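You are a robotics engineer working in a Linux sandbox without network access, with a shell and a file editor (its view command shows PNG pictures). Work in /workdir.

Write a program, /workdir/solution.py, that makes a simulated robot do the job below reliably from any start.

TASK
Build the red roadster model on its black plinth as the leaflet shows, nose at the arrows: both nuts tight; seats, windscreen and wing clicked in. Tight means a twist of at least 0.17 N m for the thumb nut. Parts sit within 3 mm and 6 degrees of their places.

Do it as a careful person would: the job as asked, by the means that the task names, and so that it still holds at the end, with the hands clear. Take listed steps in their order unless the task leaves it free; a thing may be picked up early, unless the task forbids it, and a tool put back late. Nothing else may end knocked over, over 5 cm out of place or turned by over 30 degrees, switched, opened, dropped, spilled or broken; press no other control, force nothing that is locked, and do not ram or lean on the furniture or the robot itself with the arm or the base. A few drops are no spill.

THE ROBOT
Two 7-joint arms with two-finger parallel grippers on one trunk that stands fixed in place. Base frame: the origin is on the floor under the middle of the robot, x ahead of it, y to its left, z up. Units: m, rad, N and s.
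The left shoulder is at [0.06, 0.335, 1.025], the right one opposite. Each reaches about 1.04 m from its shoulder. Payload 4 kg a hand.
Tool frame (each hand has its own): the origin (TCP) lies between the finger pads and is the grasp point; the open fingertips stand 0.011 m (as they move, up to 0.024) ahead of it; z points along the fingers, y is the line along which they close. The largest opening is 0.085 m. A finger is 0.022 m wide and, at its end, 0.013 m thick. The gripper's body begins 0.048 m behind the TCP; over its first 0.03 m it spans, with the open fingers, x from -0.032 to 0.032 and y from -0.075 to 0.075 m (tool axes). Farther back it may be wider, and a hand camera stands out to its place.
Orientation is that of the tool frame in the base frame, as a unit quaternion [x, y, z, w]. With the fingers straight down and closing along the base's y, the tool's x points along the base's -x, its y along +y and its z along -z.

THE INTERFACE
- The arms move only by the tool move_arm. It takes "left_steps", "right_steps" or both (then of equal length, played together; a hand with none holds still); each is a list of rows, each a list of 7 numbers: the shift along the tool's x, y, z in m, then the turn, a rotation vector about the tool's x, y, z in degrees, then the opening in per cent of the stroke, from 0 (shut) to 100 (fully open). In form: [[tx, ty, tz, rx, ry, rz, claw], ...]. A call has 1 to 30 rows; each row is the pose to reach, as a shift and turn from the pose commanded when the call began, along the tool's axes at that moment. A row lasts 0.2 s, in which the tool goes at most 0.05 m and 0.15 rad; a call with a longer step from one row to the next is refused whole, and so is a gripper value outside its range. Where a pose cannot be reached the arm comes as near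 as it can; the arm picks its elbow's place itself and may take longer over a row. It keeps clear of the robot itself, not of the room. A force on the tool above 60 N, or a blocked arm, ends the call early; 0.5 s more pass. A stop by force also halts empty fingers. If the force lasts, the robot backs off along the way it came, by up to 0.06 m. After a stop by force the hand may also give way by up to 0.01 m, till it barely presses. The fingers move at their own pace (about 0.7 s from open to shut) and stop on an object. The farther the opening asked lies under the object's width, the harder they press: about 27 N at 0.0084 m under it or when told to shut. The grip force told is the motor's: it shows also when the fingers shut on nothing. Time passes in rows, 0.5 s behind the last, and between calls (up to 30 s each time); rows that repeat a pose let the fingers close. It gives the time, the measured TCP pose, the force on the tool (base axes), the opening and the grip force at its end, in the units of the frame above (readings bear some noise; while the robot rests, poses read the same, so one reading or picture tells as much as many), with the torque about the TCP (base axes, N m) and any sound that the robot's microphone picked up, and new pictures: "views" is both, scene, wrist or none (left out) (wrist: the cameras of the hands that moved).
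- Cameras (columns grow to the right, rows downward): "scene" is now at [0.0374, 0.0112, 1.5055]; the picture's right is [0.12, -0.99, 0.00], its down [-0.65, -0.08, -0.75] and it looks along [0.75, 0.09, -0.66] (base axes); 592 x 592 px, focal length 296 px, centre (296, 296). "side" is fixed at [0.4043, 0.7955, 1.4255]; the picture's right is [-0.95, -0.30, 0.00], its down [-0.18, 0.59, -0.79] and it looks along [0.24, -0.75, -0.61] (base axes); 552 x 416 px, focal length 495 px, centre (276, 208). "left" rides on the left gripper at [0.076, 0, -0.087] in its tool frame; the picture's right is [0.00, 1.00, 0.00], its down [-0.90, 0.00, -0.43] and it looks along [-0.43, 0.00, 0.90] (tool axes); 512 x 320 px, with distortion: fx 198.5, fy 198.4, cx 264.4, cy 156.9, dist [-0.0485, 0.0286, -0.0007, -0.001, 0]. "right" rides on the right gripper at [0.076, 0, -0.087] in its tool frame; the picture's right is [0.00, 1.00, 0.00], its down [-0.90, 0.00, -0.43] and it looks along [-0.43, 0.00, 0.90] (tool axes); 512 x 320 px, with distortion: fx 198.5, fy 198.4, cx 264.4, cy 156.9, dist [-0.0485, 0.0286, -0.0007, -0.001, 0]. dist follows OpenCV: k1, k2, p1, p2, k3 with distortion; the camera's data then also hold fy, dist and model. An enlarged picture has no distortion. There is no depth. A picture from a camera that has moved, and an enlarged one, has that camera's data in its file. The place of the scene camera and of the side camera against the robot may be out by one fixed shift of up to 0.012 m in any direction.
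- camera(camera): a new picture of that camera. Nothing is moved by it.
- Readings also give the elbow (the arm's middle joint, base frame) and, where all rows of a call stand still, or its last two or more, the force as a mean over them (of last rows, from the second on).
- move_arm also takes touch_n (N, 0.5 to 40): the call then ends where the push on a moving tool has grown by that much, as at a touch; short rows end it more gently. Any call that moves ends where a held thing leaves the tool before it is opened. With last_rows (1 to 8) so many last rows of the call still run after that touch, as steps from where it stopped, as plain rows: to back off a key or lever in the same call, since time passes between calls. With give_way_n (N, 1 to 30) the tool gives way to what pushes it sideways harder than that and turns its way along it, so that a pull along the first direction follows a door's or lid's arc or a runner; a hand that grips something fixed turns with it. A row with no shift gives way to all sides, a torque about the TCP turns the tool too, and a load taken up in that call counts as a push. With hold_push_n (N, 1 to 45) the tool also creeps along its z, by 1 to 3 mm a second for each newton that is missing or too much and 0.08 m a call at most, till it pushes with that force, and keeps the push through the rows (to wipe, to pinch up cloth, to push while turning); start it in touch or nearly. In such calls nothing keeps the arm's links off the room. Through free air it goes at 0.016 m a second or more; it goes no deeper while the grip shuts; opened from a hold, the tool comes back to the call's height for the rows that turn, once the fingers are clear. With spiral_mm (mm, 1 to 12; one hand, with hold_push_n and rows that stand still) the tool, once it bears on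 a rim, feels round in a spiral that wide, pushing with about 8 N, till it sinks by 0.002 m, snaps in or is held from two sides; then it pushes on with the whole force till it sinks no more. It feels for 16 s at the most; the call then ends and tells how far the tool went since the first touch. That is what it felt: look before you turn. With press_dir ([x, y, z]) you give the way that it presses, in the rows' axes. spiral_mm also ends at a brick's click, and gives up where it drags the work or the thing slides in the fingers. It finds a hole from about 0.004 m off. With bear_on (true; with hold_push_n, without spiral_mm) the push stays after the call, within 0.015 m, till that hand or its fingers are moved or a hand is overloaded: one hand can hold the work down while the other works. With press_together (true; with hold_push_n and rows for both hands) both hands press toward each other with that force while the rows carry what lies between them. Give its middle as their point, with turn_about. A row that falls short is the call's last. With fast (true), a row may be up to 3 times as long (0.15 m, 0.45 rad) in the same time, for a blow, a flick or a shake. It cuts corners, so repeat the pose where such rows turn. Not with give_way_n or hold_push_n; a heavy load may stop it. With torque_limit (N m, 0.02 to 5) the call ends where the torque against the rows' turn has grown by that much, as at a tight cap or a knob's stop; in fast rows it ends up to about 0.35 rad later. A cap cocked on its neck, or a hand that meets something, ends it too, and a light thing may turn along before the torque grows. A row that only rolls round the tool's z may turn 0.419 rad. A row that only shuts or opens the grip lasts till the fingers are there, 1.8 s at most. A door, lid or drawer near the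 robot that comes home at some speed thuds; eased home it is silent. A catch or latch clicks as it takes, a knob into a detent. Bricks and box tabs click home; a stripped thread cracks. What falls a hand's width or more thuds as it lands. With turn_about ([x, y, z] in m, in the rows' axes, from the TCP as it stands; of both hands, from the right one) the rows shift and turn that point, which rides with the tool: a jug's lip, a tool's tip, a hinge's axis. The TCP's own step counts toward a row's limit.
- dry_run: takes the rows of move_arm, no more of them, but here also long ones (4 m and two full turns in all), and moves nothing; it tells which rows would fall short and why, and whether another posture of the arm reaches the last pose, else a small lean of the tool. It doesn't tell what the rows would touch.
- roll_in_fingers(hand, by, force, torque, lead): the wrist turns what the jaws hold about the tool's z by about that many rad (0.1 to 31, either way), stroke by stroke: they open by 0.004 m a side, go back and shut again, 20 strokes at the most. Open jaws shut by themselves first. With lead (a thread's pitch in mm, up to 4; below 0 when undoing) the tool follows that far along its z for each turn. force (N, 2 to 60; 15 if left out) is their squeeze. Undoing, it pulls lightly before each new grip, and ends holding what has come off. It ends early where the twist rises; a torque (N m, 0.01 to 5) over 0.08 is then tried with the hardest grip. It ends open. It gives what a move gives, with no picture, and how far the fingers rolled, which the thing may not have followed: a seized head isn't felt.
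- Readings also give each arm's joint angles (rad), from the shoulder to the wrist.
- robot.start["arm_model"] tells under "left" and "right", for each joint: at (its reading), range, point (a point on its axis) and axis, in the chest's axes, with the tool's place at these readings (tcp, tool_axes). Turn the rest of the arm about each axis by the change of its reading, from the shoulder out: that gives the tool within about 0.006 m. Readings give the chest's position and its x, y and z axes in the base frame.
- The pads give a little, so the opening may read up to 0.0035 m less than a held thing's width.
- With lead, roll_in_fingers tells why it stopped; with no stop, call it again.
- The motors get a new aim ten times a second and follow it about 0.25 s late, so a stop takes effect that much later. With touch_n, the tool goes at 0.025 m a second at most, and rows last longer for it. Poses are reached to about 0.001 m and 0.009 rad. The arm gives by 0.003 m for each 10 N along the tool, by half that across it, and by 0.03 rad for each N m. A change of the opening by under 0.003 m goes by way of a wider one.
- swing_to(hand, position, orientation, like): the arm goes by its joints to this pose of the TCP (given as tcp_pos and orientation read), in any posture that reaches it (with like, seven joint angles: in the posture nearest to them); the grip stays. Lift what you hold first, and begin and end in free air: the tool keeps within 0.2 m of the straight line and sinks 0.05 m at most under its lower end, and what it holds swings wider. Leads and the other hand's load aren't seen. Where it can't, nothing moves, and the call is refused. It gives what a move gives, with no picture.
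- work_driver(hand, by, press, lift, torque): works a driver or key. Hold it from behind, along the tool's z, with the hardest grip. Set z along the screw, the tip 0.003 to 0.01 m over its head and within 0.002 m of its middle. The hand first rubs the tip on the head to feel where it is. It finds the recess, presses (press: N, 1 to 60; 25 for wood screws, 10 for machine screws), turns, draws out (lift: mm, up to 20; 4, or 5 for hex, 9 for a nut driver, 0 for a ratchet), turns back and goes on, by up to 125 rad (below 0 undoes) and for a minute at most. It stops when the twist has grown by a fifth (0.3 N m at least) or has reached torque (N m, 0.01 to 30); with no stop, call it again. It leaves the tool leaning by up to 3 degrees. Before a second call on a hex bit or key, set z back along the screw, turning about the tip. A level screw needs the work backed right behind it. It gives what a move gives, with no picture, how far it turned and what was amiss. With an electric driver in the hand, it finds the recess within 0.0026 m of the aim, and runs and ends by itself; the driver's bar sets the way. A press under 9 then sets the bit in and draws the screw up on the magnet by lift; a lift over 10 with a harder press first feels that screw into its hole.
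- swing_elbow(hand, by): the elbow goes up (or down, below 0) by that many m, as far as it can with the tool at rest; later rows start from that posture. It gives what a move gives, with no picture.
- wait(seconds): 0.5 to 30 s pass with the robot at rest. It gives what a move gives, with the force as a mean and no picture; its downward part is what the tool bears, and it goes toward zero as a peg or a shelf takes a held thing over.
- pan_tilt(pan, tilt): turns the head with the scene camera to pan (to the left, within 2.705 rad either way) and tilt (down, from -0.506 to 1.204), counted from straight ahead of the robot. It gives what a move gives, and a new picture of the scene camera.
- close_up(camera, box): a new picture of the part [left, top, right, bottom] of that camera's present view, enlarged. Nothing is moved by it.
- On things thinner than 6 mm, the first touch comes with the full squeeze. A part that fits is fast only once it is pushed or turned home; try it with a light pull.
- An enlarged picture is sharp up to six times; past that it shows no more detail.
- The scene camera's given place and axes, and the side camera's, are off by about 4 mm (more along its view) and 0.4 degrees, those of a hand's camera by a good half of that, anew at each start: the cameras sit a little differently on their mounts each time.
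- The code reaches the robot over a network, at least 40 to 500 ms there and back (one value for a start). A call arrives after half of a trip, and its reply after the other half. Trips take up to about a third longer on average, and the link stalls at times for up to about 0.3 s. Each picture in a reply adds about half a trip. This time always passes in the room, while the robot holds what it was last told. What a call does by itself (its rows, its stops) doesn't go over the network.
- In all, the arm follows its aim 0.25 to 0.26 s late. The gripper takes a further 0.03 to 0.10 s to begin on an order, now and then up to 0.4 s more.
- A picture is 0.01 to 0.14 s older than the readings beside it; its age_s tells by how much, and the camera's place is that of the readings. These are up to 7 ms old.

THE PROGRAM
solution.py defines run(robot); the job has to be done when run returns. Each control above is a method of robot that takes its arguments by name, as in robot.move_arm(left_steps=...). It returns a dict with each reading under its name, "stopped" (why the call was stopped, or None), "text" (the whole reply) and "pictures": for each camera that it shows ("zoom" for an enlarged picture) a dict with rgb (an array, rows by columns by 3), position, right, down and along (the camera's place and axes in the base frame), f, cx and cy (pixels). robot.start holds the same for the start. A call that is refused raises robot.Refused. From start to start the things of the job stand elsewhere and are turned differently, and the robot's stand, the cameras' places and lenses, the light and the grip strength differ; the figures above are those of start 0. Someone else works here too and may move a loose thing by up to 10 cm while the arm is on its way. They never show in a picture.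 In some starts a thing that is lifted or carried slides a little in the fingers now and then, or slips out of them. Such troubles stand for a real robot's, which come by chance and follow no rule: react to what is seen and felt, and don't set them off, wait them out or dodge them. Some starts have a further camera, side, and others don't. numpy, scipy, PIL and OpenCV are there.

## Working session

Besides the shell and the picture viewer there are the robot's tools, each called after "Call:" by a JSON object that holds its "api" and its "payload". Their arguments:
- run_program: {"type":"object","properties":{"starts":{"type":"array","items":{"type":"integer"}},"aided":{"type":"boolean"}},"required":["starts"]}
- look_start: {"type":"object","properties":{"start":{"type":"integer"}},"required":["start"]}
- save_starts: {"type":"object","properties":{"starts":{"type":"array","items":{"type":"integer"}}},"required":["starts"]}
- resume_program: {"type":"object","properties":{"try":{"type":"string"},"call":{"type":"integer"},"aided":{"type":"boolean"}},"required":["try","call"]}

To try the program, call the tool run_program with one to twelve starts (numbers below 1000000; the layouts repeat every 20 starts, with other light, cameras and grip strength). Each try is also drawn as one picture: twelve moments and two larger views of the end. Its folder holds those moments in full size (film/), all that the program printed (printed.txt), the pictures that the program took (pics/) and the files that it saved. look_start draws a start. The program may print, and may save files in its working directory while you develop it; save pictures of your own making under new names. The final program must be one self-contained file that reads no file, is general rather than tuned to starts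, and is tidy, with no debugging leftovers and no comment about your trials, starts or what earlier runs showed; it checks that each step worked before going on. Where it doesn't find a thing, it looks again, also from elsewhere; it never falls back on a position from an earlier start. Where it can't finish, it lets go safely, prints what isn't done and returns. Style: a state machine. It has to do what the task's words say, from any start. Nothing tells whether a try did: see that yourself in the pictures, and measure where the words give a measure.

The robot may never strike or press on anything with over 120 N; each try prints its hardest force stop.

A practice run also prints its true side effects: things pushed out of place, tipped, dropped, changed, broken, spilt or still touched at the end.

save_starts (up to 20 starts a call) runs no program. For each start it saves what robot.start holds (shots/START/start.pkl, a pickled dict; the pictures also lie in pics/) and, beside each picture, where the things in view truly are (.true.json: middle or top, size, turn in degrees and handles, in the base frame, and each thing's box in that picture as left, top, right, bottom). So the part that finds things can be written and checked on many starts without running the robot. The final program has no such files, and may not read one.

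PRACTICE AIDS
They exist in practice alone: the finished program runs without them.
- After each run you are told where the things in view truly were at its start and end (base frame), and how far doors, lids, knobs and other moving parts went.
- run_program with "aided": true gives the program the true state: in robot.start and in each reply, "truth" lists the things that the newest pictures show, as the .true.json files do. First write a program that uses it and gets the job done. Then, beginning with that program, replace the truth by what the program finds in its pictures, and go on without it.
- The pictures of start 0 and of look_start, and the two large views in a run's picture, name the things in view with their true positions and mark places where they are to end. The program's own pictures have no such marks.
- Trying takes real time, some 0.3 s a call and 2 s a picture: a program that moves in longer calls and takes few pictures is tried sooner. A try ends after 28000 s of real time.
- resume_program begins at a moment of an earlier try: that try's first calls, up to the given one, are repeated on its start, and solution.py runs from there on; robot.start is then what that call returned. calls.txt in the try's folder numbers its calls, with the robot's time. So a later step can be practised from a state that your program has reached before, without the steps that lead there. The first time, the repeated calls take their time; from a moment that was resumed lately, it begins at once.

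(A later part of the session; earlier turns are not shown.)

```bash
cd /workdir && wc -l src/* dev/*.py && cat src/a_geometry.py
```

```text
   259 src/a_geometry.py
   228 src/b_parts.tpl
   272 src/c_vision.py
   228 src/d_robot.py
   103 src/e_kit.py
   197 src/f_work.py
    88 dev/asm1.py
   115 dev/base.py
    13 dev/build.py
   265 dev/c_vision_old.py
    53 dev/cal0.py
    27 dev/fine.py
    11 dev/gfit.py
    23 dev/load.py
    79 dev/log.py
    15 dev/mont.py
    28 dev/ortho.py
   105 dev/pfit.py
     9 dev/sl.py
    53 dev/under.py
  2171 total
"""Builds the roadster model on its plinth.

Every part is known by its shape alone. The head camera proposes where a part lies, a hand
camera measures it by fitting the shape's edges, and the same fit tells how the part sits in
the fingers, where its place on the car is, and whether it has arrived there.

Lengths are in mm and angles in degrees. A pose is a 4 x 4 matrix. The frame of every part is
that of the car: x to the nose, y to the car's left, z up.
"""
import functools
import itertools
from dataclasses import dataclass, field

import cv2
import numpy as np
from scipy.ndimage import distance_transform_edt
from scipy.spatial import ConvexHull
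from scipy.spatial.transform import Rotation

# ---------------------------------------------------------------------------------------------
# Poses
# ---------------------------------------------------------------------------------------------

UP = np.array([0.0, 0.0, 1.0])


def unit(v):
    v = np.asarray(v, float)
    return v / np.maximum(np.linalg.norm(v, axis=-1, keepdims=True), 1e-12)


def frame(axes, origin):
    pose = np.eye(4)
    pose[:3, :3], pose[:3, 3] = axes, origin
    return pose


def shift(x=0.0, y=0.0, z=0.0):
    return frame(np.eye(3), (x, y, z))


def turn(x=0.0, y=0.0, z=0.0):
    """The turn by a rotation vector."""
    return frame(cv2.Rodrigues(np.radians([x, y, z]))[0], (0, 0, 0))


def step(six):
    """The pose that shifts by six[:3] and turns by the rotation vector six[3:]."""
    return shift(*six[:3]) @ turn(*six[3:])


def as_step(pose):
    return np.r_[pose[:3, 3], Rotation.from_matrix(pose[:3, :3]).as_rotvec(degrees=True)]


def inverse(pose):
    return frame(pose[:3, :3].T, -pose[:3, :3].T @ pose[:3, 3])


def carry(pose, points):
    return np.asarray(points, float) @ pose[:3, :3].T + pose[:3, 3]


def apart(a, b, at=(0, 0, 0)):
    """How far two poses of a thing differ: mm at its point `at`, and degrees."""
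    return (float(np.linalg.norm(carry(a, at) - carry(b, at))),
            float(np.linalg.norm(as_step(inverse(a) @ b)[3:])))


def heading(v):
    return float(np.degrees(np.arctan2(v[1], v[0])))


# ---------------------------------------------------------------------------------------------
# Shapes
# ---------------------------------------------------------------------------------------------

RED, DARK, GREY, ORANGE, BROWN, CHROME = range(6)


class Solid:
    """A convex body: the hull of some points, grown all round by a radius."""

    def __init__(self, points, colour, radius=0.0):
        self.points, self.colour, self.radius = np.array(points, float), colour, radius

    def hull(self):
        """The bounding planes, and the edges as (corner, corner, normal, normal)."""
        hull = ConvexHull(self.points)
        normals, edges = hull.equations[:, :3], []
        for face, (corners, neighbours) in enumerate(zip(hull.simplices, hull.neighbors)):
            for k, other in enumerate(neighbours):
                if face < other and normals[face] @ normals[other] < 0.99999:
                    edges.append((corners[k - 1], corners[k - 2], normals[face], normals[other]))
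        keep = np.unique(hull.equations.round(4), axis=0, return_index=True)[1]
        return hull.equations[keep] - [0, 0, 0, self.radius], edges


class Mark:
    """A line drawn on a surface, or the rim of a hole in it."""

    def __init__(self, points, normal=UP):
        self.points, self.normal = np.array(points, float), np.array(normal, float)


def box(x0, x1, y0, y1, z0, z1, colour, radius=0.0):
    spans = [(min(a, b) + radius, max(a, b) - radius) for a, b in ((x0, x1), (y0, y1), (z0, z1))]
    return Solid(list(itertools.product(*spans)), colour, radius)


def circle(centre, radius, axis=2, n=24):
    angles = np.linspace(0, 2 * np.pi, n + 1)
    points = np.tile(np.array(centre, float), (n + 1, 1))
    points[:, axis - 2] += radius * np.cos(angles)
    points[:, axis - 1] += radius * np.sin(angles)
    return points


def lathe(centre, axis, rings, colour, n=24):
    """A turned body; rings are (place along the axis, radius)."""
    return Solid(np.vstack([circle(centre + at * np.eye(3)[axis], radius, axis, n)[1:]
                            for at, radius in rings]), colour)


def loft(sections, colour):
    return [Solid(np.vstack(pair), colour) for pair in zip(sections, sections[1:])]


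def tube(path, radius, colour):
    """A round rod, bent in one plane."""
    path = np.array(path, float)
    legs = unit(np.diff(path, axis=0))
    normal = unit(np.cross(legs[0], legs[1]))
    before, after = np.vstack([legs[:1], legs]), np.vstack([legs, legs[-1:]])
    mitres = np.cross(normal, before + after) / (1 + (before * after).sum(1, keepdims=True))
    ring = circle((0, 0, 0), radius, n=14)[1:]
    return loft([at + ring[:, :1] * normal + ring[:, 1:2] * mitre
                 for at, mitre in zip(path, mitres)], colour)


def outline(x0, x1, y0, y1, z0, z1=None):
    z1 = z0 if z1 is None else z1
    return Mark([(x0, y0, z0), (x1, y0, z1), (x1, y1, z1), (x0, y1, z0), (x0, y0, z0)])


class Shape:
    """Solids and marks, with points sampled along every edge that can show in a picture."""

    def __init__(self, solids, marks=(), spacing=1.5):
        self.solids, self.marks = solids, marks
        hulls = [solid.hull() for solid in solids]
        self.planes = np.vstack([planes for planes, _ in hulls])
        self.starts = np.cumsum([0] + [len(planes) for planes, _ in hulls[:-1]])
        lines, first = [], 0
        for solid, (_, edges) in zip(solids, hulls):
            lines += [(first + i, first + j, *n1, *n2, solid.radius, solid.colour, n1 @ n2 < 0.6)
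                      for i, j, n1, n2 in edges]
            first += len(solid.points)
        for mark in marks:
            lines += [(first + i, first + i + 1, *mark.normal, *mark.normal, 0, CHROME, True)
                      for i in range(len(mark.points) - 1)]
            first += len(mark.points)
        points = np.vstack([piece.points for piece in (*solids, *marks)])
        lines = np.array(lines, float)
        ends = lines[:, :2].astype(int)
        lengths = np.linalg.norm(points[ends[:, 1]] - points[ends[:, 0]], axis=1)
        counts = np.where(lengths < 0.3, 0, np.ceil(lengths / spacing)).astype(int)
        share = np.concatenate([(np.arange(n) + 0.5) / max(n, 1) for n in counts])[:, None]
        lines, ends = np.repeat(lines, counts, 0), np.repeat(ends, counts, 0)
        at = points[ends[:, 0]] * (1 - share) + points[ends[:, 1]] * share
        n1, n2, radius = lines[:, 2:5], lines[:, 5:8], lines[:, 8:9]
        bare = (np.all(n1 == n2, axis=1) | (np.minimum(self.gap(at + (radius + 0.4) * n1),
                                                       self.gap(at + (radius + 0.4) * n2)) > 0.3))
        self.ends, self.share, self.at = ends[bare], share[bare], at[bare]
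        self.tangent = unit(points[self.ends[:, 1]] - points[self.ends[:, 0]])
        self.n1, self.n2, self.radius = n1[bare], n2[bare], radius[bare]
        self.colour, self.crease = lines[bare, 9].astype(int), lines[bare, 10] > 0
        self.skin = self.at + self.radius * unit(self.n1 + self.n2)
        self.hull = self.skin[ConvexHull(self.skin).vertices]
        self.centre, self.size = (self.hull.min(0) + self.hull.max(0)) / 2, np.ptp(self.hull, axis=0)
        self.no_edges = Edges(*np.zeros((6, 0)))
        self.bounds = self.around(0)

    def around(self, margin):
        """The corners of a box that leaves a margin round the shape."""
        return self.centre + (self.size / 2 + margin) * list(itertools.product((-1, 1), repeat=3))

    def gap(self, points):
        """About how far each point is from the shape; below zero inside it."""
        heights = points @ self.planes[:, :3].T + self.planes[:, 3]
        return np.maximum.reduceat(heights, self.starts, axis=1).min(axis=1)

    def hides(self, points, eye):
        """Whether the shape lies between each point and the eye."""
        rays = eye - points
        aside = np.linalg.norm(np.cross(unit(rays), self.centre - eye), axis=1)
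        hidden = aside < np.linalg.norm(self.size) / 2
        if not hidden.any():
            return hidden
        height = points[hidden] @ self.planes[:, :3].T + self.planes[:, 3]
        slope = rays[hidden] @ self.planes[:, :3].T
        slope[np.abs(slope) < 1e-9] = 1e-9
        cross = -height / slope
        enter = np.maximum.reduceat(np.where(slope < 0, cross, 0.0), self.starts, axis=1)
        leave = np.minimum.reduceat(np.where(slope > 0, cross, 1.0), self.starts, axis=1)
        hidden[hidden] = (enter < leave).any(axis=1)
        return hidden

    def edges_seen(self, pose, eye, screens=()):
        """The edge points that an eye sees of the shape at a pose; screens are (shape, pose)."""
        eye = carry(inverse(pose), eye)
        sight = unit(eye - self.at)
        facing1, facing2 = (self.n1 * sight).sum(1), (self.n2 * sight).sum(1)
        rim = facing1 * facing2 < 0
        index = np.flatnonzero(rim | (self.crease & (np.minimum(facing1, facing2) > 0.12)))
        rim, sight, tangent = rim[index], sight[index], self.tangent[index]
        mean = unit(self.n1[index] + self.n2[index])
        across = np.cross(tangent, sight)
        seen = np.linalg.norm(across, axis=1) > 0.25
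        across = unit(across) * np.sign((across * mean).sum(1, keepdims=True))
        outward = np.where(rim[:, None], across, mean)
        points = self.at[index] + self.radius[index] * outward
        probes = points + outward * (0.3 + 0.5 * self.radius[index]) + 0.3 * sight
        seen[seen] = ~self.hides(probes[seen], eye)
        for shape, place in screens:
            into = inverse(place) @ pose
            if shape is not self or np.linalg.norm(carry(into, self.centre) - self.centre) > 20:
                seen[seen] = ~shape.hides(carry(into, probes[seen]), carry(into, eye))
        weight = np.where(rim, 1.0, 0.6 / (1 + 3 * self.radius[index, 0]))
        return Edges(index, points, tangent, outward, rim, weight).pick(seen)


def clearance(one, pose, other, other_pose, enough=10.0):
    """About how far two shapes are from each other, up to `enough`; below zero if they overlap."""
    least = enough
    for a, b, into in ((one, other, inverse(other_pose) @ pose), (other, one, inverse(pose) @ other_pose)):
        points = carry(into, a.skin)
        points = points[np.all(np.abs(points - b.centre) < b.size / 2 + enough, axis=1)]
        if len(points):
            least = min(least, b.gap(points).min())
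    return float(least)


@dataclass
class Edges:
    index: np.ndarray
    points: np.ndarray
    tangent: np.ndarray
    outward: np.ndarray
    rim: np.ndarray
    weight: np.ndarray

    def pick(self, which):
        return Edges(*(values[which] for values in vars(self).values()))

    def some(self, count):
        """An even choice of so many points at most."""
        total = len(self.index)
        return self.pick(np.linspace(0, total - 1, min(count, total)).astype(int))
```

```bash
cd /workdir && cat src/b_parts.tpl && cat dev/build.py
```

```text
# ---------------------------------------------------------------------------------------------
# The kit
# ---------------------------------------------------------------------------------------------

def plinth_shape():
    length, width, stud, collar, collar_top = $159.59, $71.54, $66.92, $10.85, $6.09
    shank, thread, top = $2.92, $2.97, $71.19
    base, tip, middle, half = $130.79, $155.27, $58.04, $10.2
    solids = [box(-length, length, -width, width, -12, 0, DARK, 0.8)]
    for x in (-stud, stud):
        solids += [lathe((x, 0, 0), 2, [(0, collar), (collar_top, collar)], DARK),
                   lathe((x, 0, 0), 2, [(collar_top, shank), (56, shank)], CHROME),
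                   lathe((x, 0, 0), 2, [(56, thread), (top - 1.5, thread), (top, 1.7)], CHROME)]
    arrows = [Mark([(base, y - half, 0), (tip, y, 0), (base, y + half, 0), (base, y - half, 0)])
              for y in (-middle, middle)]
    return Shape(solids, arrows, spacing=2.0)


def pin(x, y, z0, z1, radius):
    return lathe((x, y, 0), 2, [(z0, radius), (z1 - 1.5, radius), (z1, radius - 1.3)], CHROME, 12)


def rib(x0, x1, y0, y1, top):
    return Solid(np.vstack([box(x0, x1, y0, y1, 4, top - 1.2, GREY).points,
                            box(x0 + 1.2, x1 - 1.2, y0 + 1.2, y1 - 1.2, 4, top, GREY).points]), GREY)


def pan_shape():
    strip, sill, block, nose, deck, seat = $27.87, $53.8, $21.77, $27.34, $24.94, $24
    fork_in, fork_out, fork_top, hole = $22.42, $27.42, $23.09, $3.43
    solids = [box($-142.94, $142.77, -strip, strip, 0, 4, GREY, 0.4),
              box($-60.14, $61.52, -sill, sill, 0, 4, GREY, 0.4),
              box($34.66, $78.39, -block, block, 4, deck, GREY, 0.8),
              box($-76.12, $-42.29, -block, block, 4, deck, GREY, 0.8),
              box($115.47, $142.19, -nose, nose, 4, deck, DARK, 0.8),
              box($-142.83, $-102.15, -nose, nose, 4, deck, DARK, 0.8),
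              pin($121.43, 0, deck, 31, 3), pin($-108.25, 0, deck, 31, 3),
              rib($-22.29, $6.92, -2.2, 2.2, $10.98)]
    for side in (1, -1):
        solids += [pin($49.55, side * $43.88, 4, $13.26, 3), pin($-51.2, side * $43.88, 4, $13.28, 3),
                   pin($26.59, side * $31.91, 4, $12.36, 2.4),
                   rib($-25.25, $-9.33, side * seat - 4.2, side * seat + 4.2, $10.01)]
        for axle in ($91.41, $-88.11):
            y0, y1 = side * fork_in, side * fork_out
            solids += [box(axle - 7.6, axle + 7.6, y0, y1, 4, $13.65, GREY)]
            solids += [Solid([(axle + way * dx, y, z) for y in (y0, y1) for dx, z in
                              ((2.7, 12), (2.7, fork_top - 4), (5, fork_top), (7.6, fork_top),
                               (7.6, 12))], GREY) for way in (1, -1)]
    return Shape(solids, [Mark(circle((x, 0, deck), hole)) for x in ($66.49, $-67.2)], spacing=2.0)


def wheels_shape():
    inner, outer, tyre, bevel, sleeve, grip = $46.95, $61.91, $21.93, $2.01, $21.63, $5.92
    solids = [lathe((0, 0, 0), 1, [(-inner, 2.3), (inner, 2.3)], CHROME, 16),
              lathe((0, 0, 0), 1, [(-sleeve, grip - 2), (3 - sleeve, grip), (sleeve - 3, grip),
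                                   (sleeve, grip - 2)], DARK, 16)]
    for side in (1, -1):
        rings = [(inner, tyre - bevel), (inner + 2, tyre), (outer - 2, tyre), (outer, tyre - bevel)]
        solids.append(lathe((0, 0, 0), 1, [(side * y, r) for y, r in rings], DARK, 40))
    return Shape(solids)


def dashboard_shape():
    half, width, top, slot, gap = $6.88, $45.21, $42.87, $20.35, $2.28
    x, y, z = $-13, $23.97, $32.96
    solids = [box(-half, half, -width, width, 0, top, DARK, 1.2)]
    solids += tube(circle((x, y, z), $9.19, 0, 12), 1.3, ORANGE)
    return Shape(solids, [outline(-gap, gap, -slot, slot, top),
                          Mark(circle((-half, 0, $35.64), 3.2, 0, 12), (-1, 0, 0))])


def console_shape():
    half, width, high = $24.84, $5.87, $20.69
    profile = [(-half, 0), (half, 0), (half, high), ($15.59, high), (-half, $14.86)]
    x, z = $4.5, $23
    return Shape([Solid([(x, y, z) for x, z in profile for y in (-width, width)], DARK),
                  lathe((x, 0, z), 2, [(-2.1, 0.8), (-0.9, 2.1), (0.9, 2.1), (2.1, 0.8)], CHROME, 10)], spacing=1.0)


def seat_shape():
    width, back, head = $14.41, $14.32, $7.84
    return Shape([box($-16.2, $18.58, -width, width, 0, $10.57, ORANGE, 1.8),
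                  box($-17.12, $-6.25, -back, back, 8, $41.38, ORANGE, 2.5),
                  box($-18.07, $-9.33, -head, head, 39, $52.42, ORANGE, 2.3)], spacing=1.0)


def panel(profile, width, crown):
    """A curved body panel from (x, height of its sides)."""
    return loft([[(x, -width, 0), (x, width, 0)]
                 + [(x, k * width, z + crown * (1 - k * k)) for k in (-1, -0.5, 0, 0.5, 1)]
                 for x, z in profile], RED)


def bonnet_shape():
    profile = [($-58.43, $20.12), (-25, $22.09), (0, $23.2), (12, $21.43), (24, $20.47), (35, $15.26),
               (45, $9.17), ($51.79, $3.83)]
    x, radius, top = $-26, $12.92, $29.68
    return Shape(panel(profile, $27.91, $2.16) + [lathe((x, 0, 0), 2, [(15, radius), (top, radius)], RED)],
                 [Mark(circle((x, 0, top), $3.41))])


def deck_shape():
    profile = [($-51.18, $16.04), (-47, $20.1), (-42, $22.55), (-25, $25.13), (0, $26.87), (12, $26.81),
               (30, $24.44), ($52.52, $21.91)]
    x, radius, top = $26.57, $12.79, $29.77
    hoop_x, hoop_y, hoop_z, hoop_r, slot = $46.52, $19.96, $23.62, $2.88, $2.82
    marks = [Mark(circle((x, 0, top), $3.4)), outline($-41.56, $-24.97, -slot, slot, $24.98, $27.3)]
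    marks += [Mark(circle((hoop_x, y, hoop_z), hoop_r, n=16)) for y in (-hoop_y, hoop_y)]
    return Shape(panel(profile, $27.96, $2.26) + [lathe((x, 0, 0), 2, [(15, radius), (top, radius)], RED)],
                 marks)


def nut_shape():
    radius, top = $12.04, $10.33
    return Shape([lathe((0, 0, 0), 2, [(0, radius), (top, radius)], GREY, 32)],
                 [Mark(circle((0, 0, top), $3.4))], spacing=1.0)


def flank_shape(side):
    """side is 1 for the left flank and -1 for the right one."""
    inner, door, rear, front, arch, arch_z = 27.5, $45.97, $-42.21, $33.3, $25.56, $12.09
    axles = ($-89.14, $90.68)
    # x, underside, inner top, top, outermost y
    table = np.array([($-146.07, $3.73, $37.11, $38.36, $45.28), (-141, $3.29, $41.77, $43.05, $52.45),
                      (-133, $1.4, $44.39, $46.34, $56.98), (-115, 0, $46.31, $48.89, $61.2),
                      (-100, 0, $47.45, $53.5, $61.27), (-89, 0, $47.77, $52.33, $64.57),
                      (-75, 0, $46.87, $53.66, $60.81), (-63, 0, $45.01, $47.09, $61.09),
                      (-42, 0, $42.87, $44.6, $59.19), (-20, 0, 40, $41.39, $57.49), (0, 0, 40, $40.61, $56.81),
                      (18, 0, 40, $41.05, $57.33), (34, 0, $41.05, $42.77, $58), (66, 0, $42.73, $45.28, $60.09),
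                      (80, 0, $43.58, $48.57, $60.93), (91, 0, $43.85, $48.69, $63.36),
                      (104, 0, $42.49, $45.66, $62.92), (117, 0, $39.24, $40.53, $59.49),
                      (128, $1.02, $35.55, $36.78, $56.11), (137, $2.82, $30.41, $32.25, $51.61),
                      ($143.74, $4.03, $25.2, $24.98, $41.05)])
    tuck, low, high, ridge, shoulder_y, shoulder_z = $1.88, $0.18, $0.79, $0.62, $0.95, $0.86

    def section(x, wall, arched):
        under, inner_top, top, outer = (np.interp(x, table[:, 0], column) for column in table.T[1:])
        span, height = outer - inner, top - under
        points = [(outer - tuck, under), (outer, under + low * height), (outer, under + high * height),
                  (inner + shoulder_y * span, under + shoulder_z * height),
                  (inner + ridge * span, top), (wall, inner_top if wall == inner else top), (wall, under)]
        rise = arch_z + np.sqrt(max(arch ** 2 - min((x - a) ** 2 for a in axles), 0)) if arched else 0
        return [(x, side * y, max(z, rise)) for y, z in points]

    stations = table[:, 0]
    runs = [([*stations[:3], axles[0] - arch], inner, False), ([axles[0] + arch, rear], inner, False),
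            ([rear, *stations[9:12], front], door, False), ([front, 50, axles[1] - arch], inner, False),
            ([axles[1] + arch, *stations[-3:]], inner, False)]
    runs += [(a - arch * np.cos(np.linspace(0, np.pi, 11)), inner, True) for a in axles]
    return Shape([solid for xs, wall, arched in runs
                  for solid in loft([section(x, wall, arched) for x in xs], RED)], spacing=2.0)


def tab(half, width, z0, z1):
    """A flat peg, bevelled at its lower end."""
    return Solid(np.vstack([box(-half, half, -width, width, z0 + 1, z1, DARK).points,
                            box(1 - half, half - 1, 1 - width, width - 1, z0, z1, DARK).points]), DARK)


def windscreen_shape():
    """The origin is under the sill, above the middle of the tab."""
    back, front, width = $-4.42, $3.64, $44.59
    (x0, y0, z0), (x1, y1, z1) = ($-0.29, $43.8, $3.09), ($-17.34, $37.84, $25.84)
    corners = np.array([(x0, y0, z0), (x1, y1, z1), (x1, -y1, z1), (x0, -y0, z0)])
    glass = Solid(np.vstack([corners - (0.5, 0, 0), corners + (0.5, 0, 0)]), DARK)
    return Shape([box(back, front, -width, width, 0, $2.77, DARK, 0.3), glass,
                  *tube(corners, $1.1, DARK), tab($1.93, $19.85, $-9.95, 0)])


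def wing_shape():
    """The origin is on the top of the blade."""
    chord, span, plate, outer = $10.84, $48.29, $12.73, $50.13
    solids = [box(-chord, chord, -span, span, $-4.01, 0, DARK, 1.7), tab($7.84, $2.48, $-29.09, -3)]
    solids += [box(-plate, plate, side * (outer - 2.2), side * outer, $-8.24, $3.7, RED, 0.9)
               for side in (1, -1)]
    return Shape(solids)


def hoop_shape():
    """The origin is in the middle of the top bar."""
    half, bend = $20.05, $8.35
    quarter = [(half - bend * (1 - np.sin(a)), -bend * (1 - np.cos(a)))
               for a in np.linspace(0, np.pi / 2, 5)] + [(half, $-35.2)]
    path = [(0, -y, z) for y, z in quarter[::-1]] + [(0, y, z) for y, z in quarter]
    return Shape(tube(path, $2.35, CHROME), spacing=1.0)


def hoop_stand_shape():
    half, width, top, hole = $7.86, $29.95, $12.18, $20.12
    return Shape([box(-half, half, -width, width, 0, top, BROWN, 0.5)],
                 [Mark(circle((0, y, top), 2.9, n=16)) for y in (-hole, hole)])


def windscreen_stand_shape():
    half, width, top = $10.78, $21.99, $9.75
    return Shape([box(-half, half, -width, width, 0, top, BROWN, 0.5)])


def wing_stand_shape():
    half, width, top = $15.01, $11.95, $12.39
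    return Shape([box(-half, half, -width, width, 0, top, BROWN, 0.5)])


def fingertip(opening):
    """How far the fingers' ends stand ahead of the TCP."""
    return np.sqrt(57.5 ** 2 - (opening / 2 - 5.5) ** 2) - 33


@functools.cache
def fingers_shape(opening):
    """The two fingers with their links, in the tool frame."""
    pad, tip = opening / 2, fingertip(opening)
    links = [(11, [(0, 0), (11, 0), (14, -20), (14, -38), (0, -38)]),
             (14, [(7, -19), (14, -19), (32, -47), (32, -57), (5, -50)]),
             (20, [(1, -42), (13, -39), (32, -57), (62 - pad, -80 - tip), (7 - pad, -80 - tip)])]
    return Shape([Solid([(x, side * (pad + y), tip + z) for x in (-half, half) for y, z in corners], DARK)
                  for side in (1, -1) for half, corners in links], spacing=2.5)


@functools.cache
def palm_shape():
    """The gripper's body with its camera and the wrist, in the tool frame."""
    return Shape([box(-38, 38, -42, 42, -150, -62, DARK), box(-20, 20, -65, 65, -110, -72, DARK),
                  box(30, 100, -16, 16, -125, -78, DARK), box(-58, -30, -20, 20, -145, -98, DARK),
                  box(30, 78, -50, 50, -195, -145, GREY),
                  lathe((0, 0, 0), 2, [(-350, 50), (-150, 50)], GREY, 8)], spacing=6.0)
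"""python3 dev/build.py [tail files...]: concatenates src/* (and dev tails) into solution.py"""
import sys,glob,re
def source():
    s=''
    for f in sorted(glob.glob('/workdir/src/[a-z]_*')):
        t=open(f).read()
        if f.endswith('.tpl'): t=t.replace('$','')
        s+=t
    return s
if __name__=='__main__':
    s=source()
    for f in sys.argv[1:]: s+='\n\n'+open('/workdir/dev/'+f).read()
    compile(s,'solution.py','exec'); open('/workdir/solution.py','w').write(s); print(len(s.splitlines()),'lines')
```

```bash
cd /workdir && cat src/c_vision.py
```

```text
# ---------------------------------------------------------------------------------------------
# Pictures
# ---------------------------------------------------------------------------------------------

def camera_pose(picture):
    """The pose that the robot gives for a picture's camera: x right, y down, z ahead."""
    u, _, vt = np.linalg.svd(np.stack([picture[k] for k in ("right", "down", "along")], axis=1))
    return frame(u @ vt, 1000 * np.asarray(picture["position"], float))


def sample(image, uv):
    flat = uv.reshape(-1, 2).astype(np.float32)
    padded = np.vstack([flat, np.zeros((-len(flat) % 1000, 2), np.float32)]).reshape(-1, 1000, 2)
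    values = cv2.remap(image, padded, None, cv2.INTER_LINEAR, borderMode=cv2.BORDER_CONSTANT)
    return values.reshape(padded.size // 2, -1)[:len(flat)].reshape(*uv.shape[:-1], -1)


def stitch(tiles):
    """One picture from overlapping close-ups of the same view, evened out in brightness."""
    if len(tiles) == 1:
        return tiles[0]
    f, size = max(tile["f"] for tile in tiles), np.array(tiles[0]["rgb"].shape[1::-1])
    centres = np.array([(tile["cx"], tile["cy"]) for tile in tiles])
    scales = np.array([[f / tile["f"]] for tile in tiles])
    centre = (centres * scales).max(axis=0)
    whole = tuple(np.ceil(centre + ((size - centres) * scales).max(axis=0)).astype(int))
    ramps = [np.minimum(np.arange(n), np.arange(n)[::-1]).clip(0.01, 12) for n in size]
    feather = np.outer(ramps[1], ramps[0]).astype(np.float32)
    total, weights = np.zeros((*whole[::-1], 3), np.float32), np.zeros(whole[::-1], np.float32)
    for tile, own, scale in zip(tiles, centres, scales):
        warp = np.c_[scale * np.eye(2), centre - 0.5 - scale * (own - 0.5)]
        rgb = cv2.warpAffine(tile["rgb"].astype(np.float32), warp, whole, flags=cv2.INTER_CUBIC,
                             borderMode=cv2.BORDER_REPLICATE)
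        weight = cv2.warpAffine(feather, warp, whole)
        both = (weight > 1) & (weights > 1)
        if both.any():
            rgb *= (total[both] / weights[both, None]).mean() / max(rgb[both].mean(), 1)
        total += rgb * weight[..., None]
        weights += weight
    gaps = weights < 1e-3
    rgb = total / np.maximum(weights, 1e-3)[..., None]
    nearest = distance_transform_edt(gaps, return_distances=False, return_indices=True)
    return {**tiles[0], "rgb": rgb[tuple(nearest)].clip(0), "f": f, "cx": centre[0], "cy": centre[1]}


class Slack:
    """Small unknown steps along and about three axes, each expected within its spread."""

    def __init__(self, *spread):
        self.spread, self.x = np.maximum(spread, 0.001), np.zeros(6)


class Loose:
    """A pose known but for some slack; its joints are (slack, the frame that it counts in)."""

    def __init__(self, start, *joints):
        self.start, self.joints = start, list(joints)

    @property
    def pose(self):
        pose = self.start
        for slack, pivot in self.joints:
            pose = pivot @ step(slack.x) @ inverse(pivot) @ pose
        return pose

    def rates(self, points, gradients, slacks):
        """How fast points that ride along climb their gradients with each of some slacks."""
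        rates = np.zeros((len(points), len(slacks), 6))
        for slack, pivot in self.joints:
            if slack in slacks:
                moments = np.radians(np.cross(points - pivot[:3, 3], gradients))
                rates[:, slacks.index(slack)] = np.c_[gradients @ pivot[:3, :3],
                                                      moments @ pivot[:3, :3]]
        return rates.reshape(len(points), -1)


class Body(Loose):
    """A shape to be fitted; a fit tells how many edge points show, and the share that are met."""

    def __init__(self, shape, start, *joints):
        super().__init__(start, *joints)
        self.shape, self.count, self.score = shape, 0, 0.0

    @property
    def worth(self):
        """The score, marked down where few edge points show."""
        return self.score * self.count / (self.count + 10)


class View(Loose):
    """An enlarged picture. Its screens are the (shape, pose) that may hide what is looked for."""

    def __init__(self, picture, mount):
        given = camera_pose(picture)
        super().__init__(given, (mount, given))
        self.rgb, self.screens, self.maps = picture["rgb"], [], {}
        self.f, self.centre = picture["f"], np.array([picture["cx"], picture["cy"]]) - 0.5
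        self.limits = np.array(self.rgb.shape[1::-1]) - 1
        tones = cv2.GaussianBlur(np.log(self.rgb.astype(np.float32) + 25), (0, 0), 0.9)
        light = tones.mean(axis=2, keepdims=True)
        tones = light + 2 * (tones - light)
        self.slopes = [cv2.Sobel(tones, -1, dx, 1 - dx, scale=0.125) for dx in (1, 0)]
        self.grain = float(np.median(np.linalg.norm(self.slopes[0], axis=2)))

    def pixels(self, local):
        """Where points given in the camera's frame show."""
        return local[..., :2] / np.maximum(local[..., 2:], 1.0) * self.f + self.centre

    def project(self, points):
        return self.pixels(carry(inverse(self.pose), points))

    def on_level(self, uv, height):
        """The points at a given height that show at some pixels."""
        uv, pose = np.asarray(uv, float), self.pose
        rays = np.concatenate([(uv - self.centre) / self.f, np.ones_like(uv[..., :1])], axis=-1)
        rays, eye = rays @ pose[:3, :3].T, pose[:3, 3]
        return eye + rays * (height - eye[2]) / np.minimum(rays[..., 2:], -1e-6)

    def shows(self, uv, margin=3):
        return np.all((uv >= margin) & (uv <= self.limits - margin), axis=-1)

    def edges(self, shape, pose):
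        """The edge points in this picture of a shape at a pose."""
        corners = self.project(carry(pose, shape.bounds))
        if np.any(corners.max(0) < 0) or np.any(corners.min(0) > self.limits):
            return shape.no_edges
        edges = shape.edges_seen(pose, self.pose[:3, 3], self.screens)
        return edges.pick(self.shows(self.project(carry(pose, edges.points))))

    def trace(self, edges, pose):
        """The pixels of edge points, the directions across them, and how those go with a shift."""
        camera = self.pose
        to_camera = inverse(camera) @ pose
        local = carry(to_camera, edges.points)
        uv = self.pixels(local)
        along = unit(self.pixels(carry(to_camera, edges.points + 0.1 * edges.tangent)) - uv)
        across = along[:, ::-1] * [1, -1]
        gradients = np.c_[across, -(across * local[:, :2]).sum(1) / local[:, 2]]
        return uv, across, self.f / local[:, 2:] * gradients @ camera[:3, :3].T

    def strength(self, uv, across):
        """How strongly the picture changes across a direction, and not along it."""
        dx, dy = self.slopes if uv is None else (sample(slope, uv) for slope in self.slopes)
        nx, ny = across[..., :1], across[..., 1:]
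        return np.maximum(np.linalg.norm(dx * nx + dy * ny, axis=-1)
                          - np.linalg.norm(dx * ny - dy * nx, axis=-1), 0)

    def clarity(self, strength):
        """An edge's strength as a figure from 0 to 1."""
        return strength ** 2 / (strength ** 2 + (0.035 + 1.5 * self.grain) ** 2)

    def edges_near(self, uv, across, reach):
        """For each point, the offsets (px) and clarities of the best edges on a line across."""
        offsets = np.arange(-np.ceil(reach) - 1, np.ceil(reach) + 1.1, 0.5)
        line = uv[:, None] + offsets[:, None] * across[:, None]
        aside = 1.5 * across[:, None, ::-1] * [1, -1]
        level = np.mean([self.strength(line + k * aside, across[:, None]) for k in (-1, 1)], axis=0)
        before, here, after = level[:, :-4], level[:, 2:-2], level[:, 4:]
        peak = (here >= level[:, 1:-3]) & (here > level[:, 3:-1])
        finer = np.clip(0.5 * (after - before) / np.maximum(2 * here - before - after, 1e-9), -1, 1)
        best = np.argsort(-np.where(peak, here, 0), axis=1)[:, :5]
        return (np.take_along_axis(offsets[2:-2] + finer, best, 1),
                np.take_along_axis(np.where(peak, self.clarity(here), 0), best, 1))

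    def edge_maps(self, slack):
        """For each of eight directions, the clearest edge within `slack` px of each pixel."""
        if "sharp" not in self.maps:
            ways = circle((0, 0, 0), 1, n=16)[:8, :2].astype(np.float32)
            self.maps["sharp"] = [(255 * self.clarity(self.strength(None, way))).astype(np.uint8)
                                  for way in ways]
        if slack not in self.maps:
            disc = cv2.getStructuringElement(cv2.MORPH_ELLIPSE, (2 * slack + 1,) * 2)
            self.maps[slack] = np.stack([cv2.GaussianBlur(cv2.dilate(sharp, disc), (0, 0), slack / 2)
                                         for sharp in self.maps["sharp"]])
        return self.maps[slack]

    def cells(self, poses, points):
        """The rows and columns at which some points of a thing show in each of many poses."""
        poses = (inverse(self.pose) @ poses).astype(np.float32)
        local = points.astype(np.float32) @ poses[:, :3, :3].swapaxes(1, 2) + poses[:, None, :3, 3]
        uv = np.rint(self.pixels(local)).clip(0, self.limits).astype(int)
        return uv[..., 1], uv[..., 0]

    def rate(self, edges, pose, poses, slack):
        """How well edges seen at one pose are met, within `slack` mm, at each of many near it."""
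        _, across, gradients = self.trace(edges, pose)
        ways = np.rint(np.arctan2(across[:, 1], across[:, 0]) / np.pi * 8).astype(int) % 8
        scale = np.median(np.linalg.norm(gradients, axis=1))
        maps = self.edge_maps(int(np.clip(round(0.7 * slack * scale), 1, 8)))
        return maps[(ways, *self.cells(poses, edges.points))] @ edges.weight / 255


def align(bodies, views, slacks, reach):
    """Sets the slacks so that the bodies' edges lie on those within `reach` mm in the views."""
    spread = np.concatenate([slack.spread for slack in slacks])
    for wide in (reach, max(reach / 2.5, 0.8), 0.8):
        rows = []
        for (number, body), view in itertools.product(enumerate(bodies), views):
            pose = body.pose
            edges = view.edges(body.shape, pose)
            if len(edges.index) < 3:
                continue
            points = carry(pose, edges.points)
            uv, across, gradients = view.trace(edges, pose)
            scale = np.linalg.norm(gradients, axis=1)
            rates = body.rates(points, gradients, slacks) - view.rates(points, gradients, slacks)
            rows.append((*view.edges_near(uv, across, max(wide * np.median(scale), 3)), rates,
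                         scale[:, None], edges.weight, np.full(len(uv), number)))
        if not rows:
            return
        offsets, clarity, rates, scale, weight, owner = map(np.concatenate, zip(*rows))
        x = np.concatenate([slack.x for slack in slacks])
        noise, misses = np.hypot(0.15 * scale, 0.5), offsets
        for blur in np.geomspace(wide / 1.6, wide / 5, 8):
            belief = clarity * np.exp(-0.5 * (misses / np.hypot(blur * scale, 0.5)) ** 2)
            belief *= 0.1 * weight[:, None] / noise ** 2 / (belief.sum(1, keepdims=True) + 0.15)
            change = np.linalg.solve((rates.T * belief.sum(1)) @ rates + np.diag(spread ** -2.0),
                                     rates.T @ (belief * offsets).sum(1) - x / spread ** 2)
            misses = offsets - (rates @ change)[:, None]
        for slack, six in zip(slacks, (x + change).reshape(-1, 6)):
            slack.x = six
    met = (clarity * np.exp(-0.5 * (misses / (2 * noise)) ** 2)).max(axis=1)
    for number, body in enumerate(bodies):
        own = owner == number
        body.count, body.score = int(own.sum()), met[own] @ weight[own] / max(weight[own].sum(), 1)


def fit_near(shape, views, pose, spread, pivot, reach=2.0):
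    """Fits a shape close to a given pose; `spread` counts in the frame `pivot`."""
    slack = Slack(*spread)
    body = Body(shape, pose, (slack, pivot))
    align([body], views, [slack], reach)
    return body


def fit_around(shape, views, pose, spread, pivot, leeway):
    """Like fit_near, but first tries all steps up to `leeway`, in mm and degrees."""
    best = fit_near(shape, views, pose, spread, pivot)
    lever = np.linalg.norm(carry(inverse(pivot) @ pose, shape.skin), axis=1).mean()
    spans = np.array(leeway, float) * np.repeat([1, np.radians(lever)], 3)
    slack = max(1.2, (np.prod(2 * spans[spans > 0]) / 12000) ** (1 / np.count_nonzero(spans)))
    steps = np.array(list(itertools.product(*(
        np.linspace(-limit, limit, 2 * int(np.ceil(span / slack)) + 1)
        for limit, span in zip(leeway, spans)))))
    moves = np.tile(np.eye(4), (len(steps), 1, 1))
    moves[:, :3, :3] = Rotation.from_rotvec(steps[:, 3:], degrees=True).as_matrix()
    moves[:, :3, 3] = steps[:, :3]
    poses, ratings = pivot @ moves @ inverse(pivot) @ pose, np.zeros(len(moves))
    for view in views:
        edges = view.edges(shape, pose).some(90)
        if len(edges.index) >= 10:
            ratings += view.rate(edges, pose, poses, slack)
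    for start in distinct(poses, ratings, shape, 3, 2.5):
        fit = fit_near(shape, views, start, spread, start @ inverse(pose) @ pivot, max(2.0, slack))
        if fit.worth > 1.04 * best.worth:
            best = fit
    return best


def distinct(poses, ratings, shape, count, distance):
    """The best rated poses that lie some distance from each other."""
    marks = shape.centre + np.vstack([np.diag(shape.size), -np.diag(shape.size)]) / 2
    order = np.argsort(-ratings)[:2000]
    places = marks @ poses[order, :3, :3].swapaxes(1, 2) + poses[order, None, :3, 3]
    chosen = []
    while len(order) and len(chosen) < count:
        chosen.append(poses[order[0]])
        far = np.linalg.norm(places - places[0], axis=2).max(axis=1) > distance
        order, places = order[far], places[far]
    return chosen
```

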